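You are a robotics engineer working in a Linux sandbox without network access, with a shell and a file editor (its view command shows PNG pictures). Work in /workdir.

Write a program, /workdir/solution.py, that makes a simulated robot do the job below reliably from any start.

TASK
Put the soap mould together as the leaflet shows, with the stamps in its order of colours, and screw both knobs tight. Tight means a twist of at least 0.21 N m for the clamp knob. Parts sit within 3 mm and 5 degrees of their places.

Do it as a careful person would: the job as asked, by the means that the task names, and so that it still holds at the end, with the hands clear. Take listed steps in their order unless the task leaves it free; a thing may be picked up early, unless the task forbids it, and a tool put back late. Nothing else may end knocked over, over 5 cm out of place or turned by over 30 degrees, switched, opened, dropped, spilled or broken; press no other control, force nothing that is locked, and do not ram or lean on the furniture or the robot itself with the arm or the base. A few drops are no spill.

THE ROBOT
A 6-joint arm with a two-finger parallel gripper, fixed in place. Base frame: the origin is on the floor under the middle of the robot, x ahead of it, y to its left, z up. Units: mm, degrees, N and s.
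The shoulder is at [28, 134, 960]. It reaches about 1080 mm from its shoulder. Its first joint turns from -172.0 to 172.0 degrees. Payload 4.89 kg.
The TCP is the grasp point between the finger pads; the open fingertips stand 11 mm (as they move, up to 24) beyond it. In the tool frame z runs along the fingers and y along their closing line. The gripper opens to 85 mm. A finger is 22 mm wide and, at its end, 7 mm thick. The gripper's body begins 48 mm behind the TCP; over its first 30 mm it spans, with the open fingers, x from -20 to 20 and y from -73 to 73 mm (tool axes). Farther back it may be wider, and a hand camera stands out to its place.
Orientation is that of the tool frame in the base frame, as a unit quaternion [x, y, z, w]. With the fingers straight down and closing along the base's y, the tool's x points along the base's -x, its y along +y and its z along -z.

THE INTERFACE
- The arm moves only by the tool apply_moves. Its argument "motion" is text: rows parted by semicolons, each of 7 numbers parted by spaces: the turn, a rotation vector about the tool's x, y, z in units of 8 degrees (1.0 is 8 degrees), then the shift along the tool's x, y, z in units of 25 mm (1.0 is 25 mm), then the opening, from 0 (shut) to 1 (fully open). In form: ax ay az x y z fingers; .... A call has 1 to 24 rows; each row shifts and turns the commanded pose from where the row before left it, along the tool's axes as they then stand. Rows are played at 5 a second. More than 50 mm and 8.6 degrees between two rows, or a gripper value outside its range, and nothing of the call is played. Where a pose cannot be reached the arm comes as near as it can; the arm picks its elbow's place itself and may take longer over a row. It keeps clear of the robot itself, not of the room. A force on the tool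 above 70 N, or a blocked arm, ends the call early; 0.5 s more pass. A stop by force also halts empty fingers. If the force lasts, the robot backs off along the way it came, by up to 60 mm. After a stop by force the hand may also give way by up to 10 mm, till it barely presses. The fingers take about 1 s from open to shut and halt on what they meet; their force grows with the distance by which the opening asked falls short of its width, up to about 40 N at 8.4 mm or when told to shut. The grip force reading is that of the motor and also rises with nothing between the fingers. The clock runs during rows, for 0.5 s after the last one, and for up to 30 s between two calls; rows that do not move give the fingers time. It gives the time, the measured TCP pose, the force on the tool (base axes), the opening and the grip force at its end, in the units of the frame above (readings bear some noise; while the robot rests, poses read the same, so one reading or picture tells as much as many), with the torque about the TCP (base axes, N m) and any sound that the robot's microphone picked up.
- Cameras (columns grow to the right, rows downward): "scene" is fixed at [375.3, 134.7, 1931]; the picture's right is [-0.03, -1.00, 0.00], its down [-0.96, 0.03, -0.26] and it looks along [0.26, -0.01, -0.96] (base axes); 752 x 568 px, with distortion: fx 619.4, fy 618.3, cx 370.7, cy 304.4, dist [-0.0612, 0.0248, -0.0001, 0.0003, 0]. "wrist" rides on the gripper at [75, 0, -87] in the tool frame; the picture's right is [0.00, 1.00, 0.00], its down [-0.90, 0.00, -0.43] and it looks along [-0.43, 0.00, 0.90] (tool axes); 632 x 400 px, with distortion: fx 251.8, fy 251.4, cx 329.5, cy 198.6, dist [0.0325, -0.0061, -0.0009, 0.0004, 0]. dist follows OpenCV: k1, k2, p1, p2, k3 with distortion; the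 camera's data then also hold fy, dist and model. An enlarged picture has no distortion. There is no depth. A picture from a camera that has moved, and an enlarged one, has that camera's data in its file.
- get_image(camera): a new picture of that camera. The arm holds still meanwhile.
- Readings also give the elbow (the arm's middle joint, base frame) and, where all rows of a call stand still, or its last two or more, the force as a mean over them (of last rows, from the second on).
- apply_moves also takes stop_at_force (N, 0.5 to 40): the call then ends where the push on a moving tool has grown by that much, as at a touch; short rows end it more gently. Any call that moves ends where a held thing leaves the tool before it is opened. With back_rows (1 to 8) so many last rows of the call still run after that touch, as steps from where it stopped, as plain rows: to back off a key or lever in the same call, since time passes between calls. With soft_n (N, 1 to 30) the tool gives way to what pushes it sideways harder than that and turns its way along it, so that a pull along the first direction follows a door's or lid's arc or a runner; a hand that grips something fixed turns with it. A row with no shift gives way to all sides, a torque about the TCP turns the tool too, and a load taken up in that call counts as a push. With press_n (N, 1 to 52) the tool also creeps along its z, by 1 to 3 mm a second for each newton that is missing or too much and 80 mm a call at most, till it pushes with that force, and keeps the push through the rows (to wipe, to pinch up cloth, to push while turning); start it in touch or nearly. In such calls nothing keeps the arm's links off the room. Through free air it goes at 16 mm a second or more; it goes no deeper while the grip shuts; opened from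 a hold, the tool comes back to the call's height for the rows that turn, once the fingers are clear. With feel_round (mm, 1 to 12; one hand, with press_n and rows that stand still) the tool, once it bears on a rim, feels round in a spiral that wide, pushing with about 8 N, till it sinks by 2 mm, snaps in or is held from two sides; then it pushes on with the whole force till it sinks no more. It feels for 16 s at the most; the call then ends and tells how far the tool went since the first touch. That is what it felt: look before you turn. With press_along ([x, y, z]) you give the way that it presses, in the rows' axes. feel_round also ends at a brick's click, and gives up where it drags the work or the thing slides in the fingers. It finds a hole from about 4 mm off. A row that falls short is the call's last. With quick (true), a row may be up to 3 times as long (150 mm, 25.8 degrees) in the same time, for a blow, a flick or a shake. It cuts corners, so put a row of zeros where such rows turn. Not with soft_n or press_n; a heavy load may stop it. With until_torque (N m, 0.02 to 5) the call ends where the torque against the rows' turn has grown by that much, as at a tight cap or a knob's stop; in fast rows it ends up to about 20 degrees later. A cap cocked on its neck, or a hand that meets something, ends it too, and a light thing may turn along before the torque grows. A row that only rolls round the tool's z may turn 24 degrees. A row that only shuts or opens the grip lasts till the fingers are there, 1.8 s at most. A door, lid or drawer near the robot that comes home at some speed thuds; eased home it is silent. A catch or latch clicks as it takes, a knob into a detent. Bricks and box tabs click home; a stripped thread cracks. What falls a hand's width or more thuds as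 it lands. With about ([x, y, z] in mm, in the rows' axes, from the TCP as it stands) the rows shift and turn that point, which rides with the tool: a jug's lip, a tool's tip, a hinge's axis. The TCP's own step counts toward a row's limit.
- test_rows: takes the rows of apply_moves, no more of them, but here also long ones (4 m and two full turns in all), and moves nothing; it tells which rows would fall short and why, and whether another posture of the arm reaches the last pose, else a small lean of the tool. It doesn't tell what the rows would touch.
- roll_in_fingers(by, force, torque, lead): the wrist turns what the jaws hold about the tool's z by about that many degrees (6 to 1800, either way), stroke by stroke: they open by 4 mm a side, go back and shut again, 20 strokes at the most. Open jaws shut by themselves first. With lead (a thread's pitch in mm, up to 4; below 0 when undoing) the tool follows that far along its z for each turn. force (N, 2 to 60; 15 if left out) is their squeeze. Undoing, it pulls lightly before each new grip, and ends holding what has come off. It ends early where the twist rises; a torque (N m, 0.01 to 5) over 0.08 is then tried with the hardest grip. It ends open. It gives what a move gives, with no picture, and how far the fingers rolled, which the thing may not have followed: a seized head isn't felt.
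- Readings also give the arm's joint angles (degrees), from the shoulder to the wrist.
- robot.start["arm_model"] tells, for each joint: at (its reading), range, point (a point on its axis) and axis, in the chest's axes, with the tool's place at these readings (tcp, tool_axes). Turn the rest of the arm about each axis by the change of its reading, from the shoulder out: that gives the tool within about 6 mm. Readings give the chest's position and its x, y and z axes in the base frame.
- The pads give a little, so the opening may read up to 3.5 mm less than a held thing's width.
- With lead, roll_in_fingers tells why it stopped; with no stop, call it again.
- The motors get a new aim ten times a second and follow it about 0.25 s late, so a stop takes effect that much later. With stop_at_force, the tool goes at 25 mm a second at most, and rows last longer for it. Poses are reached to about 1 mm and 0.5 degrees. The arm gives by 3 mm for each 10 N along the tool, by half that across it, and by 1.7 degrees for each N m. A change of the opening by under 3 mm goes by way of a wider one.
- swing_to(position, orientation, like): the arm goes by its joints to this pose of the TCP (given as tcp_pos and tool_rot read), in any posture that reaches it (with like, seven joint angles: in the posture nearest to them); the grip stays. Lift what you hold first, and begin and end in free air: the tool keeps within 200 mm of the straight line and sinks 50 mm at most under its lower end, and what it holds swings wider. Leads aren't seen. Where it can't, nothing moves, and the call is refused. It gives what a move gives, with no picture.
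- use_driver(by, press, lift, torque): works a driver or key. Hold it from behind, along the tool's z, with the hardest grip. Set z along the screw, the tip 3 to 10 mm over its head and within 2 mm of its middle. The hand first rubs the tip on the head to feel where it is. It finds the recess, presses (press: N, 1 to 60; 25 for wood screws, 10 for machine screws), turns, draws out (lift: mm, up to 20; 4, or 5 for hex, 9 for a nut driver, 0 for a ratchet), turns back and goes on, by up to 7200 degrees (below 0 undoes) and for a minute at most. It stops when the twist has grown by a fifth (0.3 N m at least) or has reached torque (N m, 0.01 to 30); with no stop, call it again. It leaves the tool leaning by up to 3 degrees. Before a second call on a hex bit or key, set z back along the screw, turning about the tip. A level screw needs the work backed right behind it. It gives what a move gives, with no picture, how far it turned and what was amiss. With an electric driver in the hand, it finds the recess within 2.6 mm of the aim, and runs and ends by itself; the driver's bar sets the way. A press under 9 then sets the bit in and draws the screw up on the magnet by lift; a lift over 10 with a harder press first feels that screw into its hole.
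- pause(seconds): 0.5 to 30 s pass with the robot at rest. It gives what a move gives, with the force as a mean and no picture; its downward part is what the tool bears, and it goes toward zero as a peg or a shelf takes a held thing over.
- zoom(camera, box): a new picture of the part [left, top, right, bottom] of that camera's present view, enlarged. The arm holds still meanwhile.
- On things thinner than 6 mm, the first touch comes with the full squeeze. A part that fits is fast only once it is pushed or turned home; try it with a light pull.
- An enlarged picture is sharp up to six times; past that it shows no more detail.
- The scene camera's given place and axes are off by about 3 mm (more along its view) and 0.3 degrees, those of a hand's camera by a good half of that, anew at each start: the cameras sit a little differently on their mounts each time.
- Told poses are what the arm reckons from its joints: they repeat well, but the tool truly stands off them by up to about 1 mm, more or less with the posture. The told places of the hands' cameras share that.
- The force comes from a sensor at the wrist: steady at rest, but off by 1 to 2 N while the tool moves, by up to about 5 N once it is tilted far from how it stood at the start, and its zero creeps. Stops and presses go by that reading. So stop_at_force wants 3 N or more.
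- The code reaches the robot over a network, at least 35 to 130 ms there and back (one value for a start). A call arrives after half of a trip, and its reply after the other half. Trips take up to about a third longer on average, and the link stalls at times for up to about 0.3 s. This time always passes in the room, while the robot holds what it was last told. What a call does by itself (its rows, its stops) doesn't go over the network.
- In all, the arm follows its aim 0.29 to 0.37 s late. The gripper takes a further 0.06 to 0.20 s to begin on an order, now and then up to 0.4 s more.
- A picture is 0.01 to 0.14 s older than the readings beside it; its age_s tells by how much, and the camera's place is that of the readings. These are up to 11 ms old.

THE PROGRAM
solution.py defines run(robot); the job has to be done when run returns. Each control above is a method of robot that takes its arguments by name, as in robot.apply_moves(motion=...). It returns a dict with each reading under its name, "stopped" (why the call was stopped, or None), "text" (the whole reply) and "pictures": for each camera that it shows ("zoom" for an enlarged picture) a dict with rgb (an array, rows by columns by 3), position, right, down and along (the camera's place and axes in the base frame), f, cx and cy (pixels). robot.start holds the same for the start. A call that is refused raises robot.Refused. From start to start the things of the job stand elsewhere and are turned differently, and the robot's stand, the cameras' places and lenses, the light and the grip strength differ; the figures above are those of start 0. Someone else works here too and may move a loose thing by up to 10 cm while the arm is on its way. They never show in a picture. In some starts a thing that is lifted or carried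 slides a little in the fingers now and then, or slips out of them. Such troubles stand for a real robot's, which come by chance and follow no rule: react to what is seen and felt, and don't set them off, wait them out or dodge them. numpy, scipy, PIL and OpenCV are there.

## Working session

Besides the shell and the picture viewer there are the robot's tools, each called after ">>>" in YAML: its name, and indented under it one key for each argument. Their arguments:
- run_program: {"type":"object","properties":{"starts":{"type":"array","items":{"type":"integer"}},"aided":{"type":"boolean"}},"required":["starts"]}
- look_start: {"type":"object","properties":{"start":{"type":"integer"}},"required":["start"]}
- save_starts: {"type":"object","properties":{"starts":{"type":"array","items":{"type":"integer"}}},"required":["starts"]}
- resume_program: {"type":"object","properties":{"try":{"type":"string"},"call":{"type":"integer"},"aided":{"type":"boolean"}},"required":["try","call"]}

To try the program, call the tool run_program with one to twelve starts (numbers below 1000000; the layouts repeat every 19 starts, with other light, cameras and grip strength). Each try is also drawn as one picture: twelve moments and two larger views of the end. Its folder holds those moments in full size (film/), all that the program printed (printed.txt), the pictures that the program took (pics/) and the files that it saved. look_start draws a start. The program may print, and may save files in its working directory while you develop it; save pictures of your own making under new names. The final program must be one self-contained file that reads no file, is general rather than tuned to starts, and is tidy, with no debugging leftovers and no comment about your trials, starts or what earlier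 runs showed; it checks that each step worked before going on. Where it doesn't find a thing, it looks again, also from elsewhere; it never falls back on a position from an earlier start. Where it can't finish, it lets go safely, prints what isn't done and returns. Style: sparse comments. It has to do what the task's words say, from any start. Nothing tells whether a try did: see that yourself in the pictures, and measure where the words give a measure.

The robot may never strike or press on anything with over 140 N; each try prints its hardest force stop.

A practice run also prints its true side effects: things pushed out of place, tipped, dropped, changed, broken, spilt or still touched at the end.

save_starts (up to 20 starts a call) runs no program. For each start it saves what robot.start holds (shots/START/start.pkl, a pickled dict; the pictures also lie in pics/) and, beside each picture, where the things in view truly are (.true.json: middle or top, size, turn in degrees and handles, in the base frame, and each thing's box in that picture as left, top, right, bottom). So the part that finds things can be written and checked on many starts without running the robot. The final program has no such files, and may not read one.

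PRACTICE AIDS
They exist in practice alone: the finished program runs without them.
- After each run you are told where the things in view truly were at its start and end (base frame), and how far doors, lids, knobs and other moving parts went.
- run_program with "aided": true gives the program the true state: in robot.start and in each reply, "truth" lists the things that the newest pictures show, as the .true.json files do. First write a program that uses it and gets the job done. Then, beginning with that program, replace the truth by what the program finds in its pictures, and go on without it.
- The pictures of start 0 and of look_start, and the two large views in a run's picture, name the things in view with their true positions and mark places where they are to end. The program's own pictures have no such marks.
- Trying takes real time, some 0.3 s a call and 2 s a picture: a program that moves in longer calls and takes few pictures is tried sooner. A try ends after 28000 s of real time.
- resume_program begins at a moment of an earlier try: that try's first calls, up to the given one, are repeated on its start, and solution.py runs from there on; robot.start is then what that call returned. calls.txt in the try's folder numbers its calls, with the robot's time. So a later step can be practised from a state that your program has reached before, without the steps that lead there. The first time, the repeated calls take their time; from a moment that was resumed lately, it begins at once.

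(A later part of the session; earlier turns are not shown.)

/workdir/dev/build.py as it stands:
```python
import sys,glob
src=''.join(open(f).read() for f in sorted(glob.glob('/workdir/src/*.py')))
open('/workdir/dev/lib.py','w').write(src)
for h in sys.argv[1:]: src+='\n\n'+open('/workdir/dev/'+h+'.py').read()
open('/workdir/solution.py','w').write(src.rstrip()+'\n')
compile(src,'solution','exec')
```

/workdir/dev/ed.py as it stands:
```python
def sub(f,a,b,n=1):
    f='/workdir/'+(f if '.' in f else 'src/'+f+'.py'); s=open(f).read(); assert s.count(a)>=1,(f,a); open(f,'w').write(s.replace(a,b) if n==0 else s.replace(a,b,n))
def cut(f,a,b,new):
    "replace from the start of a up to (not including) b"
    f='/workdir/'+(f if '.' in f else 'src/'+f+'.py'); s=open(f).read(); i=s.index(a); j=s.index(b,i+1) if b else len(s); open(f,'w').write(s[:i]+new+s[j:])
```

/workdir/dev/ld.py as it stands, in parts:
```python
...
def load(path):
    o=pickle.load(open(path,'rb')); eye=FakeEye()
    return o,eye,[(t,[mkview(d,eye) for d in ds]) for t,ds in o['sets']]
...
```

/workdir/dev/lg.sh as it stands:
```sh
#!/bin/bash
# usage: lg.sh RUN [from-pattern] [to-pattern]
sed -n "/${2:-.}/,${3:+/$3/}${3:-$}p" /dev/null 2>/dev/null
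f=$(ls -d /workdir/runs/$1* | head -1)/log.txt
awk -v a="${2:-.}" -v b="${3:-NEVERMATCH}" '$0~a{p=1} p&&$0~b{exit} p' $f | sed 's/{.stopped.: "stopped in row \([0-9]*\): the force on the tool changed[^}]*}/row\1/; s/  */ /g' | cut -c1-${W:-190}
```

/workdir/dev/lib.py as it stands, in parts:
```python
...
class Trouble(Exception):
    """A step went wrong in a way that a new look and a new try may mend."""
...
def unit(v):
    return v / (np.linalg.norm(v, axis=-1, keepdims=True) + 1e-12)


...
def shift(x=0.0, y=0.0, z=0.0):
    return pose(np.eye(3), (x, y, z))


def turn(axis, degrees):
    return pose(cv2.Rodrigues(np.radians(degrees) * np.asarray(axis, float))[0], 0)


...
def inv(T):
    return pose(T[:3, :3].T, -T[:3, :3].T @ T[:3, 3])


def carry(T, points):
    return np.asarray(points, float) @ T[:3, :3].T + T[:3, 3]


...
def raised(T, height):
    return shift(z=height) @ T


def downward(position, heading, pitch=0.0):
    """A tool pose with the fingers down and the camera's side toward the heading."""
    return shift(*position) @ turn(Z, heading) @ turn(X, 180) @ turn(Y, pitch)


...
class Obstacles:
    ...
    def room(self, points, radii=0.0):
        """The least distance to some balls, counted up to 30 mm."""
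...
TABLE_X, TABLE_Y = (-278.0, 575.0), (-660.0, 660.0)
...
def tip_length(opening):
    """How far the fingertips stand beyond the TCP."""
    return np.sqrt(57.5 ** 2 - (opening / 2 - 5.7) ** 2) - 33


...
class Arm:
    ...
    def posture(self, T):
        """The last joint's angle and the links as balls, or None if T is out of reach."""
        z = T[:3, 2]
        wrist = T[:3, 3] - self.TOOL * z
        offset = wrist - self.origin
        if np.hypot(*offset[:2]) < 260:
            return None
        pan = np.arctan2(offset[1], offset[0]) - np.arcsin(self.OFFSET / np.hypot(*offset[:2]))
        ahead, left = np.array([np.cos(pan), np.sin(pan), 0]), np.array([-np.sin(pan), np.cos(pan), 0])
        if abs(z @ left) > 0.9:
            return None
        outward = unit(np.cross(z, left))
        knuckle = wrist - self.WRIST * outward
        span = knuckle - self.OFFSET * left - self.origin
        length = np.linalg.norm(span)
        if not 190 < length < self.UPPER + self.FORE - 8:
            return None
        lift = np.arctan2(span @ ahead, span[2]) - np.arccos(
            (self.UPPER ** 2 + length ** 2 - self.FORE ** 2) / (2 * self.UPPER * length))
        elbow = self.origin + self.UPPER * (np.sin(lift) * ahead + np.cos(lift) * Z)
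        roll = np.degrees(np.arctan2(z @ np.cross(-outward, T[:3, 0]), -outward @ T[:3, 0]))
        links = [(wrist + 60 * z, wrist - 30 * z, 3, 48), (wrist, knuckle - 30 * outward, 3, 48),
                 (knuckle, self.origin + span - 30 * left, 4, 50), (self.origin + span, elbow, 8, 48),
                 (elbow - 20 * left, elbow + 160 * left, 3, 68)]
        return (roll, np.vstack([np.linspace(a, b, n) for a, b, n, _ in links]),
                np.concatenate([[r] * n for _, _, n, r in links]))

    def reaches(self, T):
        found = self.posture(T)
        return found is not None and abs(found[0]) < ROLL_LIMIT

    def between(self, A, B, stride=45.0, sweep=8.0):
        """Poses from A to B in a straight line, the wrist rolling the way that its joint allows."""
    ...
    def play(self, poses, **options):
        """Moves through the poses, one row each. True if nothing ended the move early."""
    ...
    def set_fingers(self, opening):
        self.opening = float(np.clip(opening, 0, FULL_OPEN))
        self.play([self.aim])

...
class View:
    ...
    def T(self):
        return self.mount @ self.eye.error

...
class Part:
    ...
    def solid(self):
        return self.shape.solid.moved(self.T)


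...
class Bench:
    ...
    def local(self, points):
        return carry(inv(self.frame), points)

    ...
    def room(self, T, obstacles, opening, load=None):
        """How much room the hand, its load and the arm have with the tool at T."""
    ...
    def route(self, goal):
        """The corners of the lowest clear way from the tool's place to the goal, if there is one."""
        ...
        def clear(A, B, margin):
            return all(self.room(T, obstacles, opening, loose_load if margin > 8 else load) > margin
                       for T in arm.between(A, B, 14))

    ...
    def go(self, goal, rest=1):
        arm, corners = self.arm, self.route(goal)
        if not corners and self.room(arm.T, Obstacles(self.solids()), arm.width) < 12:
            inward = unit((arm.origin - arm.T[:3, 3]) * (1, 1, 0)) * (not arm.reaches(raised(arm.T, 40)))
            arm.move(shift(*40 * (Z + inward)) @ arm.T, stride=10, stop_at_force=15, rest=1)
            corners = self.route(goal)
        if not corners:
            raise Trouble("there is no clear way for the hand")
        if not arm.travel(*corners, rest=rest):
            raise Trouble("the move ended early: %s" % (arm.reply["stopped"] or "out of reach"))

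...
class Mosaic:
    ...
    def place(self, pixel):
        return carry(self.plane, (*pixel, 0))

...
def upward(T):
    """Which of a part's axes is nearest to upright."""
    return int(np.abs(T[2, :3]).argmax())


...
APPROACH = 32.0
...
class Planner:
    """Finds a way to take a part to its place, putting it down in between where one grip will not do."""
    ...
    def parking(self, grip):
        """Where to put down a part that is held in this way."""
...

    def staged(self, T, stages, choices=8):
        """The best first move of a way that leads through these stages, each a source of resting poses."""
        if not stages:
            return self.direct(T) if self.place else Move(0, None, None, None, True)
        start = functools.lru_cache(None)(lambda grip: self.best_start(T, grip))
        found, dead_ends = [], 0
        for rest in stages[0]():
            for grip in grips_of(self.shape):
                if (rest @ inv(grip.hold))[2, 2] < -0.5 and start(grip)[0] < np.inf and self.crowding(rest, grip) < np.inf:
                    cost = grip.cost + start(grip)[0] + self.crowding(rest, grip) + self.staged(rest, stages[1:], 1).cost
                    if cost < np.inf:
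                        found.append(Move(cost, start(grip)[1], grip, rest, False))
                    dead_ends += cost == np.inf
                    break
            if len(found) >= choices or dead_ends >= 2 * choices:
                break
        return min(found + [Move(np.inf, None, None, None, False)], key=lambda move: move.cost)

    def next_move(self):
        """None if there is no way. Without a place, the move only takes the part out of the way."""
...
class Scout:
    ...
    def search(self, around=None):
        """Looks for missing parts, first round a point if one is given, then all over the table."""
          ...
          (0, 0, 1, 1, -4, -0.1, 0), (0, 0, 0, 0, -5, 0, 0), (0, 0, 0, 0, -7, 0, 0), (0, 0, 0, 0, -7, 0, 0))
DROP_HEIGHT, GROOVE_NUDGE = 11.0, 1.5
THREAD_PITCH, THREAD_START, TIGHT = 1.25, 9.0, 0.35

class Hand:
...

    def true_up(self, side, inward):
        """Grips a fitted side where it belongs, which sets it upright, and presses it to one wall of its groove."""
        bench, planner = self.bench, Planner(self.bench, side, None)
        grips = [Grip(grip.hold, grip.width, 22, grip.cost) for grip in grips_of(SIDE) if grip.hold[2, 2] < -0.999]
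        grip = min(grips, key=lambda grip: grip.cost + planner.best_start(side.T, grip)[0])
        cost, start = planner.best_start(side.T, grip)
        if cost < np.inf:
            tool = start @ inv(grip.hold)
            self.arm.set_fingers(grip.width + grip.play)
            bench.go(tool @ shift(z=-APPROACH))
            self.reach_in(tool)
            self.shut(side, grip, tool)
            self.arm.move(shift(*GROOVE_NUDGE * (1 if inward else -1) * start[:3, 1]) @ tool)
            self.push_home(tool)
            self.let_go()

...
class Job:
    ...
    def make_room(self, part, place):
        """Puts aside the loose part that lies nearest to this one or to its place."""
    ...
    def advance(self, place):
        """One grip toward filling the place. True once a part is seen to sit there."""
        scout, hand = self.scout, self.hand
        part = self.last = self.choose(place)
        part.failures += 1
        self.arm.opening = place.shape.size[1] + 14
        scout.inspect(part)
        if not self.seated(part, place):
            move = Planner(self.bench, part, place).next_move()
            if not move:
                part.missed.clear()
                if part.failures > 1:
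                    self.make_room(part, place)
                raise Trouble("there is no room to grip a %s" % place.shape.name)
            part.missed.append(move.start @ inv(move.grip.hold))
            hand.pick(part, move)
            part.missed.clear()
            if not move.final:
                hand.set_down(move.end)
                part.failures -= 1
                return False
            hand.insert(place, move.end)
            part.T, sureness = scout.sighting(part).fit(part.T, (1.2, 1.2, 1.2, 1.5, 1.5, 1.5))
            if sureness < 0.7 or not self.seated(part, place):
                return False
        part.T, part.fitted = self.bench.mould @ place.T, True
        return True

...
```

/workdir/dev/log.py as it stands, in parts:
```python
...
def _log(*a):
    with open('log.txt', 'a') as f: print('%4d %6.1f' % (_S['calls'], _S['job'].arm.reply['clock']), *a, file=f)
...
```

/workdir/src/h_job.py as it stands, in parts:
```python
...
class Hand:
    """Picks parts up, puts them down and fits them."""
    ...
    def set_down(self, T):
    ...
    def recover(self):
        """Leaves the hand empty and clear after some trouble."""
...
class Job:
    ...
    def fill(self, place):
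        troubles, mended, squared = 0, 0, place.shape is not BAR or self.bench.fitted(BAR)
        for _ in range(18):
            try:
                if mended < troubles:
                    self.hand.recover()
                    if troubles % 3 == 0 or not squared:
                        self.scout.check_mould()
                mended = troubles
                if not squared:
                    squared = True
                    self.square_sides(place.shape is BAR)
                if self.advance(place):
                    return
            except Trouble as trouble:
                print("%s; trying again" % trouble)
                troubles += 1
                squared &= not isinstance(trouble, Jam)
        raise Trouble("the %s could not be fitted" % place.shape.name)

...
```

```bash
cd /workdir && cat > dev/t18.py <<'EOF'
import pickle, re
from lib import *
np.set_printoptions(precision=0, suppress=True, linewidth=200)
origin, out = pickle.load(open('runs/030_start81/probe.pkl', 'rb'))
arm = Arm.__new__(Arm); arm.origin = origin
def js(T):
    z = T[:3, 2]; wrist = T[:3, 3] - 242 * z
    off = wrist - origin
    pan = np.arctan2(off[1], off[0]) - np.arcsin(min(1, 134 / np.hypot(*off[:2])))
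    ahead = np.array([np.cos(pan), np.sin(pan), 0])
    left = np.array([-np.sin(pan), np.cos(pan), 0]); outward = unit(np.cross(z, left)); kn = wrist - 100 * outward
    span = kn - 134 * left - origin; L = np.linalg.norm(span)
    lift = np.arctan2(span @ ahead, span[2]) - np.arccos(np.clip((425 ** 2 + L ** 2 - 392 ** 2) / (2 * 425 * L), -1, 1))
    el = np.pi - np.arccos((425 ** 2 + 392 ** 2 - L * L) / (2 * 425 * 392))
    return np.degrees([pan, lift, el, lift + el + np.arctan2(outward[2], outward @ ahead), np.arccos(z @ left)]), np.array([span @ ahead, span[2], L])
for slope, y, roll, poses, text in out:
    if roll: continue
    m = re.search(r'\(row (\d+): ([^;]*); short by ([\d.]+) mm and ([\d.]+)', text)
    if not m: print(slope, y, roll, 'OK', *js(poses[-1]), *js(poses[-8])); continue
    n = int(m[1]); T = poses[n - 1]
    print(slope, y, roll, 'x', T[0, 3].round(), m[2][:40], m[3], *js(T), arm.reaches(T))
EOF
./py dev/t18.py
```

```text
15 -300 0 x 520.0 the arm would meet the robot's body 15.0 [-74.  68. 129. 243.  22.] [ 282. -214.  354.] False
15 -100 0 x 580.0 joint 4 at its end (1 is at the shoulder 11.0 [-45.  74. 132. 275.  46.] [ 236. -236.  334.] True
15 50 0 x 600.0 joint 4 at its end (1 is at the shoulder 22.0 [-16.  73. 130. 278.  74.] [ 253. -239.  348.] True
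15 200 0 x 540.0 joint 4 at its end (1 is at the shoulder 20.0 [ 14.  73. 129. 276. 104.] [ 261. -239.  354.] True
15 350 0 OK [ 76.  68. 133. 242. 160.] [ 252. -208.  327.] [ 54.  70. 126. 261. 142.] [ 293. -233.  374.]
15 500 0 OK [ 81.  62. 114. 208. 162.] [ 399. -194.  444.] [ 65.  68. 106. 231. 151.] [ 436. -227.  492.]
15 650 0 OK [ 83.  66.  90. 181. 163.] [ 548. -184.  578.] [ 71.  72.  81. 205. 156.] [ 579. -220.  619.]
22 -300 0 x 540.0 the arm would meet the robot's body 5.0 [-69.  61. 130. 232.  30.] [ 295. -180.  346.] True
22 -100 0 x 560.0 the arm would meet the robot's body 15.0 [-47.  70. 139. 268.  47.] [ 210. -200.  290.] True
22 50 0 x 560.0 joint 4 at its end (1 is at the shoulder 18.0 [-18.  72. 138. 277.  73.] [ 207. -206.  292.] True
22 200 0 x 480.0 joint 4 at its end (1 is at the shoulder 21.0 [ 17.  72. 138. 277. 106.] [ 207. -207.  292.] True
22 350 0 OK [ 75.  62. 138. 233. 154.] [ 242. -169.  295.] [ 53.  65. 130. 251. 138.] [ 281. -197.  344.]
22 500 0 OK [ 80.  56. 118. 198. 156.] [ 392. -155.  422.] [ 64.  62. 111. 220. 146.] [ 423. -188.  463.]
22 650 0 OK [ 82.  61.  93. 173. 157.] [ 543. -147.  563.] [ 70.  66.  87. 193. 151.] [ 567. -179.  595.]
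34 -300 0 x 520.0 the arm would meet the robot's body 4.0 [-69.  50. 136. 214.  39.] [ 285. -117.  308.] True
34 -100 0 x 540.0 the arm would meet the robot's body 23.0 [-47.  60. 146. 252.  53.] [ 195. -141.  241.] True
34 50 0 x 520.0 the arm would meet the robot's body 6.0 [-20.  66. 148. 268.  74.] [ 169. -151.  227.] True
34 200 0 x 440.0 the arm would meet the robot's body 6.0 [ 18.  65. 147. 267. 105.] [ 175. -151.  231.] True
34 350 0 OK [ 71.  51. 143. 220. 142.] [ 234. -113.  260.] [ 50.  55. 136. 235. 129.] [ 272. -139.  306.]
34 500 0 OK [ 77.  48. 121. 188. 144.] [ 387. -102.  401.] [ 61.  53. 116. 204. 137.] [ 415. -128.  434.]
34 650 0 OK [ 80.  55.  96. 165. 145.] [540. -95. 548.] [ 68.  59.  91. 179. 140.] [ 560. -118.  572.]
46 -300 0 x 260.0 the arm would meet the robot's body 16.0 [-110.   23.  156.  160.   49.] [175.   1. 175.] False
46 -100 0 x 480.0 the arm would meet the robot's body 9.0 [-51.  52. 156. 239.  57.] [150. -83. 171.] False
46 50 0 x 480.0 the arm would meet the robot's body 18.0 [-20.  57. 156. 255.  76.] [145. -98. 175.] False
46 200 0 x 400.0 the arm would meet the robot's body 6.0 [ 19.  56. 155. 253. 103.] [153. -98. 182.] False
46 350 0 OK [ 66.  41. 146. 209. 129.] [231. -68. 241.] [ 46.  44. 139. 217. 120.] [274. -87. 288.]
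46 500 0 OK [ 73.  41. 123. 180. 132.] [386. -58. 390.] [ 58.  45. 118. 190. 126.] [416. -76. 423.]
46 650 0 OK [ 77.  50.  97. 159. 133.] [538. -52. 541.] [ 65.  53.  93. 168. 129.] [561. -68. 565.]
60 -300 0 OK [-105.   17.  155.  164.   61.] [176.  19. 177.] [-78.  26. 147. 180.  61.] [235.  -7. 235.]
60 -100 0 x 420.0 the arm would meet the robot's body 18.0 [-54.  36. 162. 217.  66.] [127. -28. 130.] False
60 50 0 x 420.0 the arm would meet the robot's body 23.0 [-21.  44. 163. 235.  79.] [116. -43. 124.] False
60 200 0 x 340.0 the arm would meet the robot's body 16.0 [ 20.  42. 161. 231. 100.] [130. -43. 137.] False
60 350 0 OK [ 58.  30. 147. 194. 115.] [233. -25. 234.] [ 41.  34. 139. 196. 109.] [288. -35. 290.]
60 500 0 OK [ 68.  35. 123. 171. 118.] [388. -17. 388.] [ 54.  39. 117. 175. 114.] [427. -28. 427.]
60 650 0 OK [ 73.  45.  97. 152. 119.] [540. -12. 540.] [ 62.  49.  92. 156. 116.] [570. -22. 570.]
90 -300 0 OK [-82.  15. 148. 163.  90.] [223.  37. 226.] [-61.  22. 134. 156.  90.] [318.  37. 320.]
90 -100 0 x 300.0 the arm would meet the robot's body 19.0 [-54.   7. 163. 169.  90.] [123.  37. 128.] False
90 50 0 x 320.0 the arm would meet the robot's body 13.0 [-20.   7. 162. 169.  90.] [128.  37. 134.] False
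90 200 0 x 240.0 the arm would meet the robot's body 11.0 [ 18.   8. 161. 169.  90.] [133.  37. 138.] False
90 350 0 OK [ 43.  18. 141. 159.  90.] [270.  37. 273.] [ 31.  25. 128. 153.  90.] [355.  37. 357.]
90 500 0 OK [ 56.  29. 119. 148.  90.] [414.  37. 416.] [ 44.  35. 108. 143.  90.] [478.  37. 480.]
90 650 0 OK [ 63.  42.  93. 135.  90.] [561.  37. 562.] [ 53.  47.  83. 130.  90.] [612.  37. 613.]
```

```bash
cd /workdir
cat > /tmp/e.py <<'EOF'
from ed import *
sub('c_arm', """        roll = np.degrees(np.arctan2(z @ np.cross(-outward, T[:3, 0]), -outward @ T[:3, 0]))
""", """        forearm = self.origin + span - elbow
        fold = np.degrees(np.arctan2(forearm @ ahead, forearm[2]) % (2 * np.pi) + np.arctan2(outward[2], outward @ ahead))
        if fold > 228 - 40 * max(0, z @ left):  # the wrist would meet its stop or the stand
            return None
        roll = np.degrees(np.arctan2(z @ np.cross(-outward, T[:3, 0]), -outward @ T[:3, 0]))
""")
sub('e_bench', """            inward = unit((arm.origin - arm.T[:3, 3]) * (1, 1, 0)) * (not arm.reaches(raised(arm.T, 40)))
            arm.move(shift(*40 * (Z + inward)) @ arm.T, stride=10, stop_at_force=15, rest=1)
""", """            inward = unit((arm.origin - arm.T[:3, 3]) * (1, 1, 0))
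            escapes = [shift(*40 * (Z + share * inward)) @ arm.T for share in (0, 1, -1)]
            arm.move(next(filter(arm.reaches, escapes), escapes[0]), stride=10, stop_at_force=15, rest=1)
""")
sub('g_plan', """    def staged(self, T, stages, choices=8):
""", """    def drag(self):
        \"\"\"Where shut fingertips should bear on a lying part, and how far to draw it into the open; or None.\"\"\"
        shape, T, up = self.shape, self.part.T, upward(self.part.T)
        if shape.size[up] > shape.size.min():
            return None
        top = carry(T, np.sign(T[2, up]) * shape.size / 2 * np.eye(3)[up]) + tip_length(0) * Z
        skin, others = carry(raised(T, 3), shape.solid.skin(8)), self.others()
        least, found = min(self.obstacles.room(skin), 2) - 1, []
        for direction, length in itertools.product(range(0, 360, 30), (30, 60, 100)):
            steps = np.linspace(0 * X, length * turn(Z, direction)[:3, 0], length // 5 + 1)
            gain = others.room(skin + steps[-1]) - others.room(skin) - length / 20
            if (gain > 4 and self.bench.local(top + steps[-1])[0] > TABLE_X[0] + 40
                    and all(self.obstacles.room(skin + step) > least for step in steps)):
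                found.append((gain, steps))
        for (_, steps), heading in itertools.product(sorted(found, key=lambda pair: -pair[0]), (180, 135, 225, 90, 270)):
            if all(self.bench.room(downward(top + step, heading), self.obstacles, 0) > 1.5 for step in steps):
                return downward(top, heading), steps[-1]
        return None

    def staged(self, T, stages, choices=8):
""")
sub('h_job', """    def true_up(self, side, inward):
""", """    def drag(self, part, tool, way):
        \"\"\"Draws a part along with the shut fingertips pressed on it.\"\"\"
        arm = self.arm
        arm.set_fingers(0)
        self.bench.go(raised(tool, APPROACH))
        arm.move(raised(tool, -3), stride=6, stop_at_force=4, rest=1)
        arm.move(shift(*way) @ arm.aim, stride=3, press_n=DRAG_PRESS)
        arm.aim, part.T = arm.T, shift(*way) @ part.T
        arm.move(raised(arm.T, APPROACH + 10), stride=14)

    def true_up(self, side, inward):
""")
sub('h_job', "DROP_HEIGHT, GROOVE_NUDGE = 11.0, 1.5\n", "DROP_HEIGHT, GROOVE_NUDGE, DRAG_PRESS = 11.0, 1.5, 6.0\n")
sub('h_job', """            move = Planner(self.bench, part, place).next_move()
            if not move:
                part.missed.clear()
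                if part.failures > 1:
                    self.make_room(part, place)
""", """            planner = Planner(self.bench, part, place)
            move = planner.next_move()
            drag = (not move or len(part.missed) > 1) and planner.drag()
            if drag:
                part.missed.clear()
                hand.drag(part, *drag)
                return False
            if not move:
                part.missed.clear()
                if part.failures > 1:
                    self.make_room(part, place)
""")
EOF
./py /tmp/e.py
cat > dev/r.py <<'EOF'
ONLY=[9]
RESUME='/workdir/runs/029_start98/state15.pkl'
EOF
python dev/build.py log r
```

```text
(no output)
```

>>> resume_program:
  try: "029_start98"
  call: 124

```text
start 98: the program ran to its end; ended at 303 s after 108 calls; force stops 0; side effects: none; picture: runs/031_start98/film.png
truly, at the start (base frame, mm): mould side middle [617.0, 175.0, 771.0], turned -90.0 degrees; mould end middle [705.0, 390.0, 769.0], turned 0.0 degrees; clamp bar middle [902.0, -168.0, 755.0], turned -77.0 degrees; mould side middle [565.0, 175.0, 771.0], turned -90.0 degrees; mould end middle [717.0, 655.0, 745.0], turned 176.0 degrees; clamp bar middle [765.0, -241.0, 759.0], turned -90.0 degrees; long divider middle [705.0, 477.0, 769.0], turned 0.0 degrees; short divider middle [705.0, 516.0, 769.0], turned 0.0 degrees; short divider middle [705.0, 555.0, 769.0], turned 0.0 degrees; short divider middle [705.0, 594.0, 769.0], turned 0.0 degrees; flower stamp middle [771.0, -364.0, 746.0], turned -113.0 degrees; star stamp middle [593.0, -240.0, 755.0], turned -166.0 degrees; ring stamp middle [637.0, -354.0, 746.0], turned -149.0 degrees; pearl stamp middle [543.0, -109.0, 755.0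], turned -8.0 degrees; ring stamp middle [507.0, 24.0, 746.0], turned -21.0 degrees; pearl stamp middle [516.0, 167.0, 752.0], turned -90.0 degrees
truly, at the end (base frame, mm): mould side middle [688.0, 175.0, 784.0], turned -90.0 degrees; mould end middle [705.0, 390.0, 769.0], turned 0.0 degrees; clamp bar middle [902.0, -168.0, 755.0], turned -77.0 degrees; mould side middle [844.0, 175.0, 784.0], turned 90.0 degrees; mould end middle [717.0, 655.0, 745.0], turned 176.0 degrees; clamp bar middle [765.0, -241.0, 759.0], turned -90.0 degrees; long divider middle [705.0, 477.0, 769.0], turned 0.0 degrees; short divider middle [705.0, 516.0, 769.0], turned 0.0 degrees; short divider middle [705.0, 555.0, 769.0], turned 0.0 degrees; short divider middle [705.0, 594.0, 769.0], turned 0.0 degrees; flower stamp middle [771.0, -364.0, 746.0], turned -113.0 degrees; star stamp middle [593.0, -240.0, 755.0], turned -166.0 degrees; ring stamp middle [637.0, -354.0, 746.0], turned -149.0 degrees; pearl stamp middle [543.0, -109.0, 755.0], turned -8.0 degrees; ring stamp middle [507.0, 24.0, 746.0], turned -21.0 degrees; pearl stamp middle [516.0, 167.0, 752.0], turned -90.0 degrees
The mould is together and both knobs are tight.
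```

```bash
cd /workdir && W=190 dev/lg.sh 031_start98
```

```text
 0 141.3 PLACE 19 mould side
 6 147.7 inspect#0 mould side [-129.9 -0.5 -7.6 -77.8 0.2 -90. ] [ 0.2 0.4 -0.3] 0.98
 6 147.7 plan none
 9 155.9 apply_moves row7 F [0.4, -0.3, 1.7] w 0.0 27.4 z 791.0
 18 171.2 inspect#1 mould side [-174.8 -76.2 -11.9 -90.1 0.1 -89.4] [-10.9 5.3 4. ] 0.92
 18 171.2 plan stage c14.6 play 14 tool [-174.8 -76.2 5.9 -179.9 -0.1 90.6] -> [-266.5 480. -3.2 180. 0. -90. ]
 22 182.0 pick#2 [-0. 0.3 0. 0. 0. -0.2] 0.93
 33 195.5 hold#3 [-0. 0.1 -0.1 0. 0.2 -0.1] 0.90 w 44.9 
 37 203.3 hold#4 [ 0. 0. 0.1 0. 0.1 -0. ] 0.90 w 44.9 
 42 209.3 apply_moves row8 F [0.4, -0.9, 0.8] w 44.9 33.7 z 762.8
 50 218.2 inspect#5 mould side [-266.1 475.6 -20.9 -89.9 -0.1 90.2] [-4.5 -0.5 -0.2] 0.98
 50 218.2 plan stage c14.0 play 14 tool [-299.1 475.5 -20.9 -90.1 0.1 -89.8] -> [-200. 110. 37.5 180. 0. -90. ]
 54 224.1 pick#6 [ 0.1 -0.4 -0.2 0.4 -0.2 0. ] 0.88
 64 238.9 shut mould side [-0.1 0. 0.9 0.1 0. -0. ] F [1.7 1.6 0.2] M [0.26, 0.03, -0.23]
 67 240.7 hold#7 [-0.6 0.1 0.7 -0. 2.4 0.2] 0.96 w 12.1 SLID
 70 245.3 hold#8 [ 0. -0.1 0.3 0.1 0.1 -0. ] 0.96 w 12.1 
 81 261.6 inspect#9 mould side [-199.8 109.9 5.1 -0.3 0. 89.9] [-0. -0.1 0.4] 0.98
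 81 261.6 plan final c0.9 play 14 tool [-200. 109.9 34.1 -179.7 -0. -90.1] -> [ -78. -0. 46.6 -180. -0. 90. ]
 84 266.1 pick#10 [-0.2 -0. 0.1 0. -0.2 0. ] 0.97
 95 279.0 hold#11 [-0.1 0.1 0.1 0. 0.1 0.1] 0.96 w 12.1 
 99 287.4 hold#12 [ 0. -0. -0. 0. 0. -0.1] 0.96 w 12.1 
 102 295.0 tip True F [4. 0.1 3.4] M [0.05, -0.05, 0.02]
 103 296.2 push True [-0.1 0.4 0.7] F [3.6 0.2 4. ] w 12.1
 107 299.1 advance#13 [-0.2 0.7 -0.4 -0.1 -0.2 0.2] 0.97
```

```bash
cd /workdir && cat > dev/dropx.py <<'EOF'
class _Done(Exception): pass
_rng = np.random.default_rng()
LATEST = 0.5
def _drop_insert(hand, place, seat):
    job = _S['job']; arm, bench = hand.arm, hand.bench
    part = bench.held
    if _S['dropped']:
        _log('RECOVERED', place.shape.name)
        hand.set_down(Planner(bench, part, None).parking(hand.grip)); part.used = True
        raise _Done()
    _S['dropped'] = True
    _S['spare'] = [p for p in bench.parts if p.shape is place.shape and p is not part]
    mode = _rng.uniform(0, LATEST)
    goal = raised(seat, place.mouth + 24) @ inv(bench.hold)
    way, last = [], arm.aim
    for T in bench.route(goal): way += arm.between(last, T, 20); last = T
    n = int(len(way) * mode)
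    if n: arm.play(way[:n])
    _log('DROP', place.shape.name, '%.2f' % mode, _p6(arm.T @ bench.hold))
    arm.opening = min(85, hand.grip.width + 25)
    arm.play(way[n:n + 3] + way[n:n + 3][-1:] * 3 or [arm.aim] * 4); arm.set_fingers(0)
    raise Trouble('dropped on purpose')
Hand.insert = _drop_insert
_choose = Job.choose
def _choose2(job, place):
    hide = [p for p in job.bench.parts if p in _S['spare'] or getattr(p, 'used', False) and not _S['dropped']]
    for p in hide: p.fitted = True
    try: return _choose(job, place)
    finally:
        for p in hide: p.fitted = False
Job.choose = _choose2
_fill3 = Job.fill
def _fill4(job, place):
    _S['dropped'], _S['spare'] = False, []
    try: _fill3(job, place)
    except _Done: pass
    except Trouble as t:
        _log('FAILED', place.shape.name, t)
        try: job.hand.recover()
        except Trouble: pass
Job.fill = _fill4
EOF
sed -i 's/for _ in range(18):/for _ in range(ROUNDS):/' src/h_job.py && ./py -c "
from ed import *
sub('h_job', '''class Job:
''', '''ROUNDS = 18  # tries for each place


class Job:
''')
sub('h_job', '''# ---------------------------------------------------------------- the job

''', '''# ---------------------------------------------------------------- the job

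''')" ; cat > dev/r.py <<'EOF'
ONLY=[8,9,10,11,12,13,14,15]
ROUNDS=9
EOF
python dev/build.py log dropx r
```

```text
(no output)
```

>>> run_program:
  starts: [81,59,61,69,71]

```text
start 81: the program ran to its end; ended at 1997 s after 1469 calls; force stops 0; side effects: none; picture: runs/032_start81/film.png
truly, at the start (base frame, mm): mould side middle [452.0, 220.0, 746.0], turned -90.0 degrees; mould end middle [655.0, 390.0, 769.0], turned 0.0 degrees; clamp bar middle [715.0, -175.0, 759.0], turned -90.0 degrees; mould side middle [515.0, 175.0, 771.0], turned -90.0 degrees; mould end middle [682.0, 681.0, 745.0], turned 29.0 degrees; clamp bar middle [715.0, -241.0, 759.0], turned -90.0 degrees; long divider middle [655.0, 477.0, 769.0], turned 0.0 degrees; short divider middle [655.0, 516.0, 769.0], turned 0.0 degrees; short divider middle [655.0, 555.0, 769.0], turned 0.0 degrees; short divider middle [655.0, 594.0, 769.0], turned 0.0 degrees; flower stamp middle [656.0, -332.0, 746.0], turned -71.0 degrees; star stamp middle [586.0, 45.0, 755.0], turned 174.0 degrees; ring stamp middle [730.0, -375.0, 746.0], turned -26.0 degrees; pearl stamp middle [584.0, 125.0, 755.0], turned -105.0 degrees; ring stamp middle [958.0, -65.0, 746.0], turned 42.0 degrees; pearl stamp middle [457.0, -2.0, 746.0], turned 52.0 degrees
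truly, at the end (base frame, mm): mould side middle [459.0, 221.0, 746.0], turned -90.0 degrees; mould end middle [669.0, 341.0, 772.0], turned -58.0 degrees; clamp bar middle [719.0, -176.0, 759.0], turned -90.0 degrees; mould side middle [909.0, -196.0, 768.0], turned -134.0 degrees; mould end middle [552.0, 256.0, 769.0], turned -90.0 degrees; clamp bar middle [719.0, -242.0, 759.0], turned -90.0 degrees; long divider middle [665.0, 479.0, 769.0], turned 0.0 degrees; short divider middle [664.0, 515.0, 769.0], turned 180.0 degrees; short divider middle [665.0, 553.0, 769.0], turned 180.0 degrees; short divider middle [663.0, 594.0, 769.0], turned 179.0 degrees; flower stamp middle [656.0, -332.0, 746.0], turned -71.0 degrees; star stamp middle [700.0, -76.0, 755.0], turned -171.0 degrees; ring stamp middle [730.0, -375.0, 746.0], turned -26.0 degrees; pearl stamp middle [603.0, 126.0, 755.0], turned -105.0 degrees; ring stamp middle [958.0, -65.0, 746.0], turned 42.0 degrees; pearl stamp middle [457.0, -2.0, 746.0], turned 52.0 degrees
dropped on purpose; trying again
the fingers did not close on the mould side; trying again
the mould side did not come up; trying again
there is no room to grip a mould side; trying again
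there is no room to grip a mould side; trying again
a green stamp is not where it was; trying again
there is no room to grip a mould side; trying again
there is no room to grip a mould side; trying again
there is no room to grip a mould side; trying again
there is no room to grip a mould side; trying again
dropped on purpose; trying again
a mould end is not where it was; trying again
a mould end is not where it was; trying again
a mould end is not where it was; trying again
a mould end is not where it was; trying again
a mould end is not where it was; trying again
a mould end is not where it was; trying again
a mould end is not where it was; trying again
a mould end is not where it was; trying again
dropped on purpose; trying again
dropped on purpose; trying again
the fingers met something on their way in; trying again
dropped on purpose; trying again
dropped on purpose; trying again
there is no room to grip a short divider; trying again
a long divider is not where it was; trying again
a short divider is not where it was; trying again
a short divider is not where it was; trying again
there is no room to grip a short divider; trying again
a long divider is not where it was; trying again
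a short divider is not where it was; trying again
dropped on purpose; trying again
a short divider is not where it was; trying again
the move ended early: stopped in row 21: the held thing left the tool; the commanded pose is now the measured one; trying again
a short divider is not where it was; trying again
a short divider is not where it was; trying again
The mould is together and both knobs are tight.

start 59: the program ran to its end; ended at 1597 s after 1176 calls; force stops 0; side effects: mould side1 on the floor; picture: runs/032_start59/film.png
truly, at the start (base frame, mm): mould side middle [567.0, 275.0, 771.0], turned -90.0 degrees; mould end middle [731.0, 488.0, 769.0], turned -5.0 degrees; clamp bar middle [715.0, -75.0, 759.0], turned -90.0 degrees; mould side middle [465.0, 355.0, 762.0], turned 89.0 degrees; mould end middle [655.0, 534.0, 769.0], turned 0.0 degrees; clamp bar middle [715.0, -141.0, 759.0], turned -90.0 degrees; long divider middle [655.0, 577.0, 769.0], turned 0.0 degrees; short divider middle [655.0, 616.0, 769.0], turned 0.0 degrees; short divider middle [655.0, 655.0, 769.0], turned 0.0 degrees; short divider middle [655.0, 694.0, 769.0], turned 0.0 degrees; flower stamp middle [536.0, -238.0, 746.0], turned 69.0 degrees; star stamp middle [754.0, 67.0, 755.0], turned -132.0 degrees; ring stamp middle [526.0, 211.0, 755.0], turned -99.0 degrees; pearl stamp middle [504.0, -130.0, 755.0], turned -95.0 degrees; ring stamp middle [597.0, 24.0, 755.0], turned 115.0 degrees; pearl stamp middle [791.0, -5.0, 755.0], turned 64.0 degrees
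truly, at the end (base frame, mm): mould side middle [905.0, -155.0, 762.0], turned 45.0 degrees; mould end middle [695.0, 25.0, 769.0], turned -45.0 degrees; clamp bar middle [715.0, -75.0, 759.0], turned -90.0 degrees; mould side middle [136.0, 344.0, 22.0], turned 100.0 degrees; mould end middle [905.0, -5.0, 760.0], turned 45.0 degrees; clamp bar middle [715.0, -141.0, 759.0], turned -90.0 degrees; long divider middle [656.0, 578.0, 769.0], turned 0.0 degrees; short divider middle [656.0, 607.0, 763.0], turned -179.0 degrees; short divider middle [655.0, 656.0, 769.0], turned 0.0 degrees; short divider middle [655.0, 694.0, 769.0], turned 0.0 degrees; flower stamp middle [536.0, -238.0, 746.0], turned 69.0 degrees; star stamp middle [754.0, 67.0, 755.0], turned -132.0 degrees; ring stamp middle [546.0, 385.0, 755.0], turned -69.0 degrees; pearl stamp middle [504.0, -130.0, 755.0], turned -95.0 degrees; ring stamp middle [597.0, 24.0, 755.0], turned 115.0 degrees; pearl stamp middle [791.0, -5.0, 755.0], turned 64.0 degrees
dropped on purpose; trying again
the fingers did not close on the mould side; trying again
the fingers did not close on the mould side; trying again
dropped on purpose; trying again
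the fingers did not close on the mould side; trying again
a mould side is not where it was; trying again
a mould side is not where it was; trying again
a mould side is not where it was; trying again
a mould side is not where it was; trying again
a mould side is not where it was; trying again
a mould side is not where it was; trying again
there is no room to grip a mould side; trying again
dropped on purpose; trying again
dropped on purpose; trying again
dropped on purpose; trying again
the long divider has left the fingers; trying again
dropped on purpose; trying again
a short divider is not where it was; trying again
there is no room to grip a short divider; trying again
there is no room to grip a short divider; trying again
there is no room to grip a short divider; trying again
there is no room to grip a short divider; trying again
there is no room to grip a short divider; trying again
dropped on purpose; trying again
dropped on purpose; trying again
the short divider has left the fingers; trying again
The mould is together and both knobs are tight.

start 61: the program ran to its end; ended at 1541 s after 1019 calls; force stops 0; side effects: none; picture: runs/032_start61/film.png
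truly, at the start (base frame, mm): mould side middle [567.0, 275.0, 771.0], turned -90.0 degrees; mould end middle [655.0, 490.0, 769.0], turned 0.0 degrees; clamp bar middle [715.0, -75.0, 759.0], turned -90.0 degrees; mould side middle [515.0, 275.0, 771.0], turned -90.0 degrees; mould end middle [655.0, 534.0, 769.0], turned 0.0 degrees; clamp bar middle [709.0, -208.0, 755.0], turned 127.0 degrees; long divider middle [655.0, 577.0, 769.0], turned 0.0 degrees; short divider middle [655.0, 616.0, 769.0], turned 0.0 degrees; short divider middle [655.0, 655.0, 769.0], turned 0.0 degrees; short divider middle [655.0, 694.0, 769.0], turned 0.0 degrees; flower stamp middle [779.0, 66.0, 755.0], turned 35.0 degrees; star stamp middle [544.0, 22.0, 755.0], turned -176.0 degrees; ring stamp middle [471.0, 224.0, 754.0], turned 102.0 degrees; pearl stamp middle [848.0, -13.0, 751.0], turned -89.0 degrees; ring stamp middle [472.0, -81.0, 754.0], turned -164.0 degrees; pearl stamp middle [453.0, 89.0, 746.0], turned -175.0 degrees
truly, at the end (base frame, mm): mould side middle [908.0, -152.0, 762.0], turned -135.0 degrees; mould end middle [575.0, 385.0, 769.0], turned 90.0 degrees; clamp bar middle [715.0, -75.0, 759.0], turned -90.0 degrees; mould side middle [515.0, 355.0, 771.0], turned -90.0 degrees; mould end middle [663.0, 544.0, 766.0], turned 3.0 degrees; clamp bar middle [709.0, -208.0, 755.0], turned 127.0 degrees; long divider middle [846.0, 174.0, 760.0], turned 90.0 degrees; short divider middle [656.0, 617.0, 769.0], turned 180.0 degrees; short divider middle [655.0, 657.0, 769.0], turned 0.0 degrees; short divider middle [654.0, 695.0, 769.0], turned 0.0 degrees; flower stamp middle [779.0, 66.0, 755.0], turned 35.0 degrees; star stamp middle [544.0,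 22.0, 755.0], turned -176.0 degrees; ring stamp middle [470.0, 224.0, 753.0], turned 103.0 degrees; pearl stamp middle [848.0, -13.0, 751.0], turned -89.0 degrees; ring stamp middle [471.0, -81.0, 754.0], turned -163.0 degrees; pearl stamp middle [453.0, 89.0, 746.0], turned -175.0 degrees
dropped on purpose; trying again
dropped on purpose; trying again
dropped on purpose; trying again
dropped on purpose; trying again
there is no room to grip a mould end; trying again
there is no room to grip a mould end; trying again
there is no room to grip a mould end; trying again
there is no room to grip a mould end; trying again
there is no room to grip a mould end; trying again
there is no room to grip a mould end; trying again
there is no room to grip a mould end; trying again
there is no room to grip a mould end; trying again
dropped on purpose; trying again
dropped on purpose; trying again
dropped on purpose; trying again
dropped on purpose; trying again
The mould is together and both knobs are tight.

start 69: the program ran to its end; ended at 1909 s after 1323 calls; force stops 0; side effects: mould stamp4 on the floor; picture: runs/032_start69/film.png
truly, at the start (base frame, mm): mould side middle [517.0, 175.0, 771.0], turned -90.0 degrees; mould end middle [605.0, 390.0, 769.0], turned 0.0 degrees; clamp bar middle [665.0, -175.0, 759.0], turned -90.0 degrees; mould side middle [465.0, 175.0, 771.0], turned -90.0 degrees; mould end middle [605.0, 434.0, 769.0], turned 0.0 degrees; clamp bar middle [669.0, -253.0, 759.0], turned -94.0 degrees; long divider middle [605.0, 477.0, 769.0], turned 0.0 degrees; short divider middle [605.0, 516.0, 769.0], turned 0.0 degrees; short divider middle [605.0, 555.0, 769.0], turned 0.0 degrees; short divider middle [605.0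, 594.0, 769.0], turned 0.0 degrees; flower stamp middle [665.0, -113.0, 755.0], turned 77.0 degrees; star stamp middle [439.0, -329.0, 746.0], turned -148.0 degrees; ring stamp middle [584.0, -328.0, 746.0], turned -40.0 degrees; pearl stamp middle [790.0, -77.0, 753.0], turned -119.0 degrees; ring stamp middle [422.0, 162.0, 754.0], turned -169.0 degrees; pearl stamp middle [653.0, -36.0, 755.0], turned 167.0 degrees
truly, at the end (base frame, mm): mould side middle [494.0, 175.0, 755.0], turned -91.0 degrees; mould end middle [465.0, 736.0, 760.0], turned 90.0 degrees; clamp bar middle [665.0, -175.0, 759.0], turned -90.0 degrees; mould side middle [526.0, 646.0, 770.0], turned -136.0 degrees; mould end middle [825.0, 496.0, 760.0], turned -90.0 degrees; clamp bar middle [669.0, -253.0, 759.0], turned -94.0 degrees; long divider middle [605.0, 555.0, 769.0], turned 0.0 degrees; short divider middle [606.0, 518.0, 769.0], turned 180.0 degrees; short divider middle [616.0, 501.0, 763.0], turned 0.0 degrees; short divider middle [622.0, 464.0, 761.0], turned 0.0 degrees; flower stamp middle [665.0, -113.0, 755.0], turned 77.0 degrees; star stamp middle [439.0, -329.0, 746.0], turned -148.0 degrees; ring stamp middle [584.0, -328.0, 746.0], turned -40.0 degrees; pearl stamp middle [791.0, -77.0, 753.0], turned -119.0 degrees; ring stamp middle [245.0, 779.0, 6.0], turned -33.0 degrees; pearl stamp middle [653.0, -36.0, 755.0], turned 167.0 degrees
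dropped on purpose; trying again
a mould side is not where it was; trying again
a blue stamp is not where it was; trying again
there is no room to grip a mould side; trying again
there is no room to grip a mould side; trying again
there is no room to grip a mould side; trying again
there is no room to grip a mould side; trying again
there is no room to grip a mould side; trying again
there is no room to grip a mould side; trying again
there is no room to grip a mould side; trying again
dropped on purpose; trying again
dropped on purpose; trying again
dropped on purpose; trying again
the long divider did not come up; trying again
the fingers did not close on the long divider; trying again
a long divider is not where it was; trying again
a long divider is not where it was; trying again
dropped on purpose; trying again
dropped on purpose; trying again
there is no room to grip a short divider; trying again
there is no room to grip a short divider; trying again
there is no room to grip a short divider; trying again
a short divider is not where it was; trying again
a short divider is not where it was; trying again
a short divider is not where it was; trying again
there is no room to grip a short divider; trying again
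a short divider is not where it was; trying again
the short divider has left the fingers; trying again
dropped on purpose; trying again
there is no room to grip a short divider; trying again
there is no room to grip a short divider; trying again
there is no room to grip a short divider; trying again
there is no room to grip a short divider; trying again
there is no room to grip a short divider; trying again
there is no room to grip a short divider; trying again
there is no room to grip a short divider; trying again
The mould is together and both knobs are tight.

start 71: the program ran to its end; ended at 1868 s after 1193 calls; force stops 0; side effects: mould side0 on the floor; picture: runs/032_start71/film.png
truly, at the start (base frame, mm): mould side middle [559.0, 85.0, 762.0], turned -88.0 degrees; mould end middle [664.0, 290.0, 769.0], turned 95.0 degrees; clamp bar middle [940.0, -86.0, 755.0], turned -93.0 degrees; mould side middle [615.0, 225.0, 771.0], turned -90.0 degrees; mould end middle [714.0, 772.0, 760.0], turned -87.0 degrees; clamp bar middle [815.0, -191.0, 759.0], turned -90.0 degrees; long divider middle [755.0, 527.0, 769.0], turned 0.0 degrees; short divider middle [755.0, 566.0, 769.0], turned 0.0 degrees; short divider middle [755.0, 605.0, 769.0], turned 0.0 degrees; short divider middle [755.0, 644.0, 769.0], turned 0.0 degrees; flower stamp middle [925.0, 22.0, 755.0], turned -4.0 degrees; star stamp middle [761.0, -325.0, 746.0], turned 12.0 degrees; ring stamp middle [659.0, -276.0, 746.0], turned 147.0 degrees; pearl stamp middle [828.0, 5.0, 755.0], turned 82.0 degrees; ring stamp middle [665.0, 154.0, 755.0], turned 168.0 degrees; pearl stamp middle [629.0, 28.0, 755.0], turned 41.0 degrees
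truly, at the end (base frame, mm): mould side middle [242.0, 168.0, 6.0], turned 157.0 degrees; mould end middle [697.0, 291.0, 758.0], turned 90.0 degrees; clamp bar middle [941.0, -86.0, 755.0], turned -93.0 degrees; mould side middle [655.0, 341.0, 755.0], turned -90.0 degrees; mould end middle [616.0, -355.0, 760.0], turned -90.0 degrees; clamp bar middle [815.0, -191.0, 759.0], turned -90.0 degrees; long divider middle [758.0, 514.0, 761.0], turned 0.0 degrees; short divider middle [757.0, 568.0, 769.0], turned 180.0 degrees; short divider middle [759.0, 604.0, 769.0], turned 0.0 degrees; short divider middle [757.0, 644.0, 769.0], turned 0.0 degrees; flower stamp middle [925.0, 22.0, 755.0], turned -4.0 degrees; star stamp middle [761.0, -325.0, 746.0], turned 12.0 degrees; ring stamp middle [659.0, -276.0, 746.0], turned 147.0 degrees; pearl stamp middle [828.0, 5.0, 755.0], turned 82.0 degrees; ring stamp middle [645.0, 125.0, 755.0], turned 108.0 degrees; pearl stamp middle [645.0, 32.0, 755.0], turned 41.0 degrees
dropped on purpose; trying again
dropped on purpose; trying again
a mould side is not where it was; trying again
there is no room to grip a mould side; trying again
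a mould end is not where it was; trying again
a mould side is not where it was; trying again
there is no room to grip a mould side; trying again
a mould side is not where it was; trying again
a mould side is not where it was; trying again
dropped on purpose; trying again
there is no room to grip a mould end; trying again
there is no room to grip a mould end; trying again
there is no room to grip a mould end; trying again
there is no room to grip a mould end; trying again
there is no room to grip a mould end; trying again
there is no room to grip a mould end; trying again
there is no room to grip a mould end; trying again
there is no room to grip a mould end; trying again
there is no room to grip a mould end; trying again
dropped on purpose; trying again
there is no room to grip a long divider; trying again
there is no room to grip a long divider; trying again
there is no room to grip a long divider; trying again
there is no room to grip a long divider; trying again
there is no room to grip a long divider; trying again
there is no room to grip a long divider; trying again
there is no room to grip a long divider; trying again
there is no room to grip a long divider; trying again
dropped on purpose; trying again
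dropped on purpose; trying again
dropped on purpose; trying again
The mould is together and both knobs are tight.
```

```bash
cd /workdir; for f in runs/032*/log.txt; do echo == $f; grep -E "DROP|RECOV|FAILED|Traceback" $f | sed 's/  */ /g' | cut -c1-130; done
```

```text
== runs/032_start59/log.txt
 73 90.3 DROP mould side 0.27 [-118.6 -0.8 131.8 0.4 0.1 -113.1]
 201 265.5 RECOVERED mould side
 229 303.5 DROP mould side 0.19 [-250.4 80.2 106.3 -0.3 -0.1 89.2]
 394 551.2 FAILED mould side the mould side could not be fitted
 415 581.6 DROP mould end 0.27 [ 17.8 191.3 108.6 0.6 0.1 -27.1]
 511 721.4 RECOVERED mould end
 537 760.2 DROP mould end 0.45 [-39.5 126.9 110. 0.4 0.2 -0.1]
 574 798.5 RECOVERED mould end
 605 843.7 DROP long divider 0.21 [-60. 302.6 104.3 -0.1 0.1 -0.4]
 678 920.5 RECOVERED long divider
 708 964.1 DROP short divider 0.41 [-44.1 246.9 109.2 0.1 -0.4 0.2]
1003 1373.8 FAILED short divider the short divider could not be fitted
1024 1400.2 DROP short divider 0.25 [-55.9 362. 109.5 0. 0. 0.1]
1062 1439.9 RECOVERED short divider
1089 1479.2 DROP short divider 0.02 [-60.5 418.3 27.2 -0.7 -0.1 179.8]
1128 1530.0 RECOVERED short divider
1164 1575.4 RECOVERED short divider
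== runs/032_start61/log.txt
 73 94.6 DROP mould side 0.33 [ -99.1 -0.6 131.6 -0.1 -0.4 -129.1]
 168 229.2 RECOVERED mould side
 191 262.6 DROP mould side 0.29 [-200.7 -0.1 58.5 0.3 0. -90.1]
 281 383.1 RECOVERED mould side
 309 427.9 DROP mould end 0.33 [-43.6 184.8 122.9 0.4 0. -31.4]
 346 472.2 RECOVERED mould end
 375 520.7 DROP mould end 0.19 [-60.7 259.3 108.8 0.4 0.2 0.1]
 692 1091.9 FAILED mould end the mould end could not be fitted
 714 1121.2 DROP long divider 0.23 [-60. 304.1 104.6 1. 0.2 0. ]
 750 1163.0 RECOVERED long divider
 777 1205.3 DROP short divider 0.22 [-59.9 341.1 109.7 4.4 0.5 -0. ]
 874 1346.9 RECOVERED short divider
 905 1389.2 DROP short divider 0.11 [-59.7 381.2 60. 1.1 0.2 -0.2]
 942 1429.6 RECOVERED short divider
 973 1478.7 DROP short divider 0.47 [-64.6 188.1 108.3 0.6 0.1 109.6]
1007 1516.6 RECOVERED short divider
== runs/032_start69/log.txt
 76 90.3 DROP mould side 0.12 [-147.8 -0.2 80.5 -0.3 -0.2 -90. ]
 203 256.8 RECOVERED mould side
 304 442.7 FAILED mould side the mould side could not be fitted
 326 482.1 DROP mould end 0.13 [-60.5 215.2 85.2 0.3 -0.1 0.1]
 394 549.2 RECOVERED mould end
 424 599.5 DROP mould end 0.19 [-60.5 260.2 109.3 0.7 0.4 -0.3]
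 459 637.6 RECOVERED mould end
 487 677.6 DROP long divider 0.43 [-51.9 233.3 123.2 0.2 0.1 19.2]
 721 995.0 RECOVERED long divider
 747 1032.9 DROP short divider 0.41 [-43.6 246.1 109.4 -0.2 -0.1 -0.1]
 843 1171.0 RECOVERED short divider
 870 1207.3 DROP short divider 0.37 [-50. 324. 109. -0.1 -0. -0.1]
1084 1519.2 FAILED short divider the short divider could not be fitted
1182 1637.0 DROP short divider 0.37 [-44.8 304.5 110.1 -0.4 0.2 0.2]
1321 1895.0 FAILED short divider the short divider could not be fitted
== runs/032_start71/log.txt
 75 89.5 DROP mould side 0.46 [ -92.2 0.2 131.1 0. 0.2 -160.3]
 172 219.1 RECOVERED mould side
 203 261.1 DROP mould side 0.39 [-211. -105.6 86.6 0.6 -0.4 -88.4]
 354 458.5 FAILED mould side the mould side could not be fitted
 395 523.8 DROP mould end 0.00 [ -49.9 -278.2 26.7 0.4 0.2 -90.3]
 432 570.2 RECOVERED mould end
 579 950.1 FAILED mould end the mould end could not be fitted
 600 982.3 DROP long divider 0.29 [-57.6 279.4 124.5 0.7 -0.3 6.3]
 931 1490.7 FAILED long divider the long divider could not be fitted
 952 1522.9 DROP short divider 0.10 [-60.8 342.7 66.4 2.8 0.4 179.7]
 991 1572.4 RECOVERED short divider
1021 1614.9 DROP short divider 0.23 [-60.2 381.7 108.2 0.6 -0.4 -0.3]
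1055 1649.7 RECOVERED short divider
1084 1694.6 DROP short divider 0.45 [-37.1 231.9 140.9 -3.7 -12.5 114.3]
1180 1844.6 RECOVERED short divider
== runs/032_start81/log.txt
 78 93.9 DROP mould side 0.19 [-200.6 -0.2 131.4 0.6 -0.1 -90.1]
 176 223.5 RECOVERED mould side
 361 505.0 FAILED mould side the mould side could not be fitted
 380 540.3 DROP mould end 0.43 [-35.2 158.8 123.6 0. -0. -62.4]
 544 700.7 FAILED mould end the mould end could not be fitted
 615 806.6 DROP mould end 0.20 [-168.8 81.4 92.8 -0.3 0.1 90.6]
 710 940.3 RECOVERED mould end
 740 980.9 DROP long divider 0.44 [-47.7 211.7 123.3 0.5 -0.4 25.8]
 860 1149.0 RECOVERED long divider
 894 1202.6 DROP short divider 0.43 [-44. 246.8 108.7 0.1 0.1 -0.2]
 994 1346.7 RECOVERED short divider
1021 1383.3 DROP short divider 0.38 [-46.4 305.6 108.7 0.4 0.2 -0.1]
1227 1654.2 RECOVERED short divider
1256 1696.9 DROP short divider 0.24 [-55.5 381.7 109.4 0.4 0.4 -0. ]
1467 1993.0 FAILED short divider the short divider could not be fitted
```

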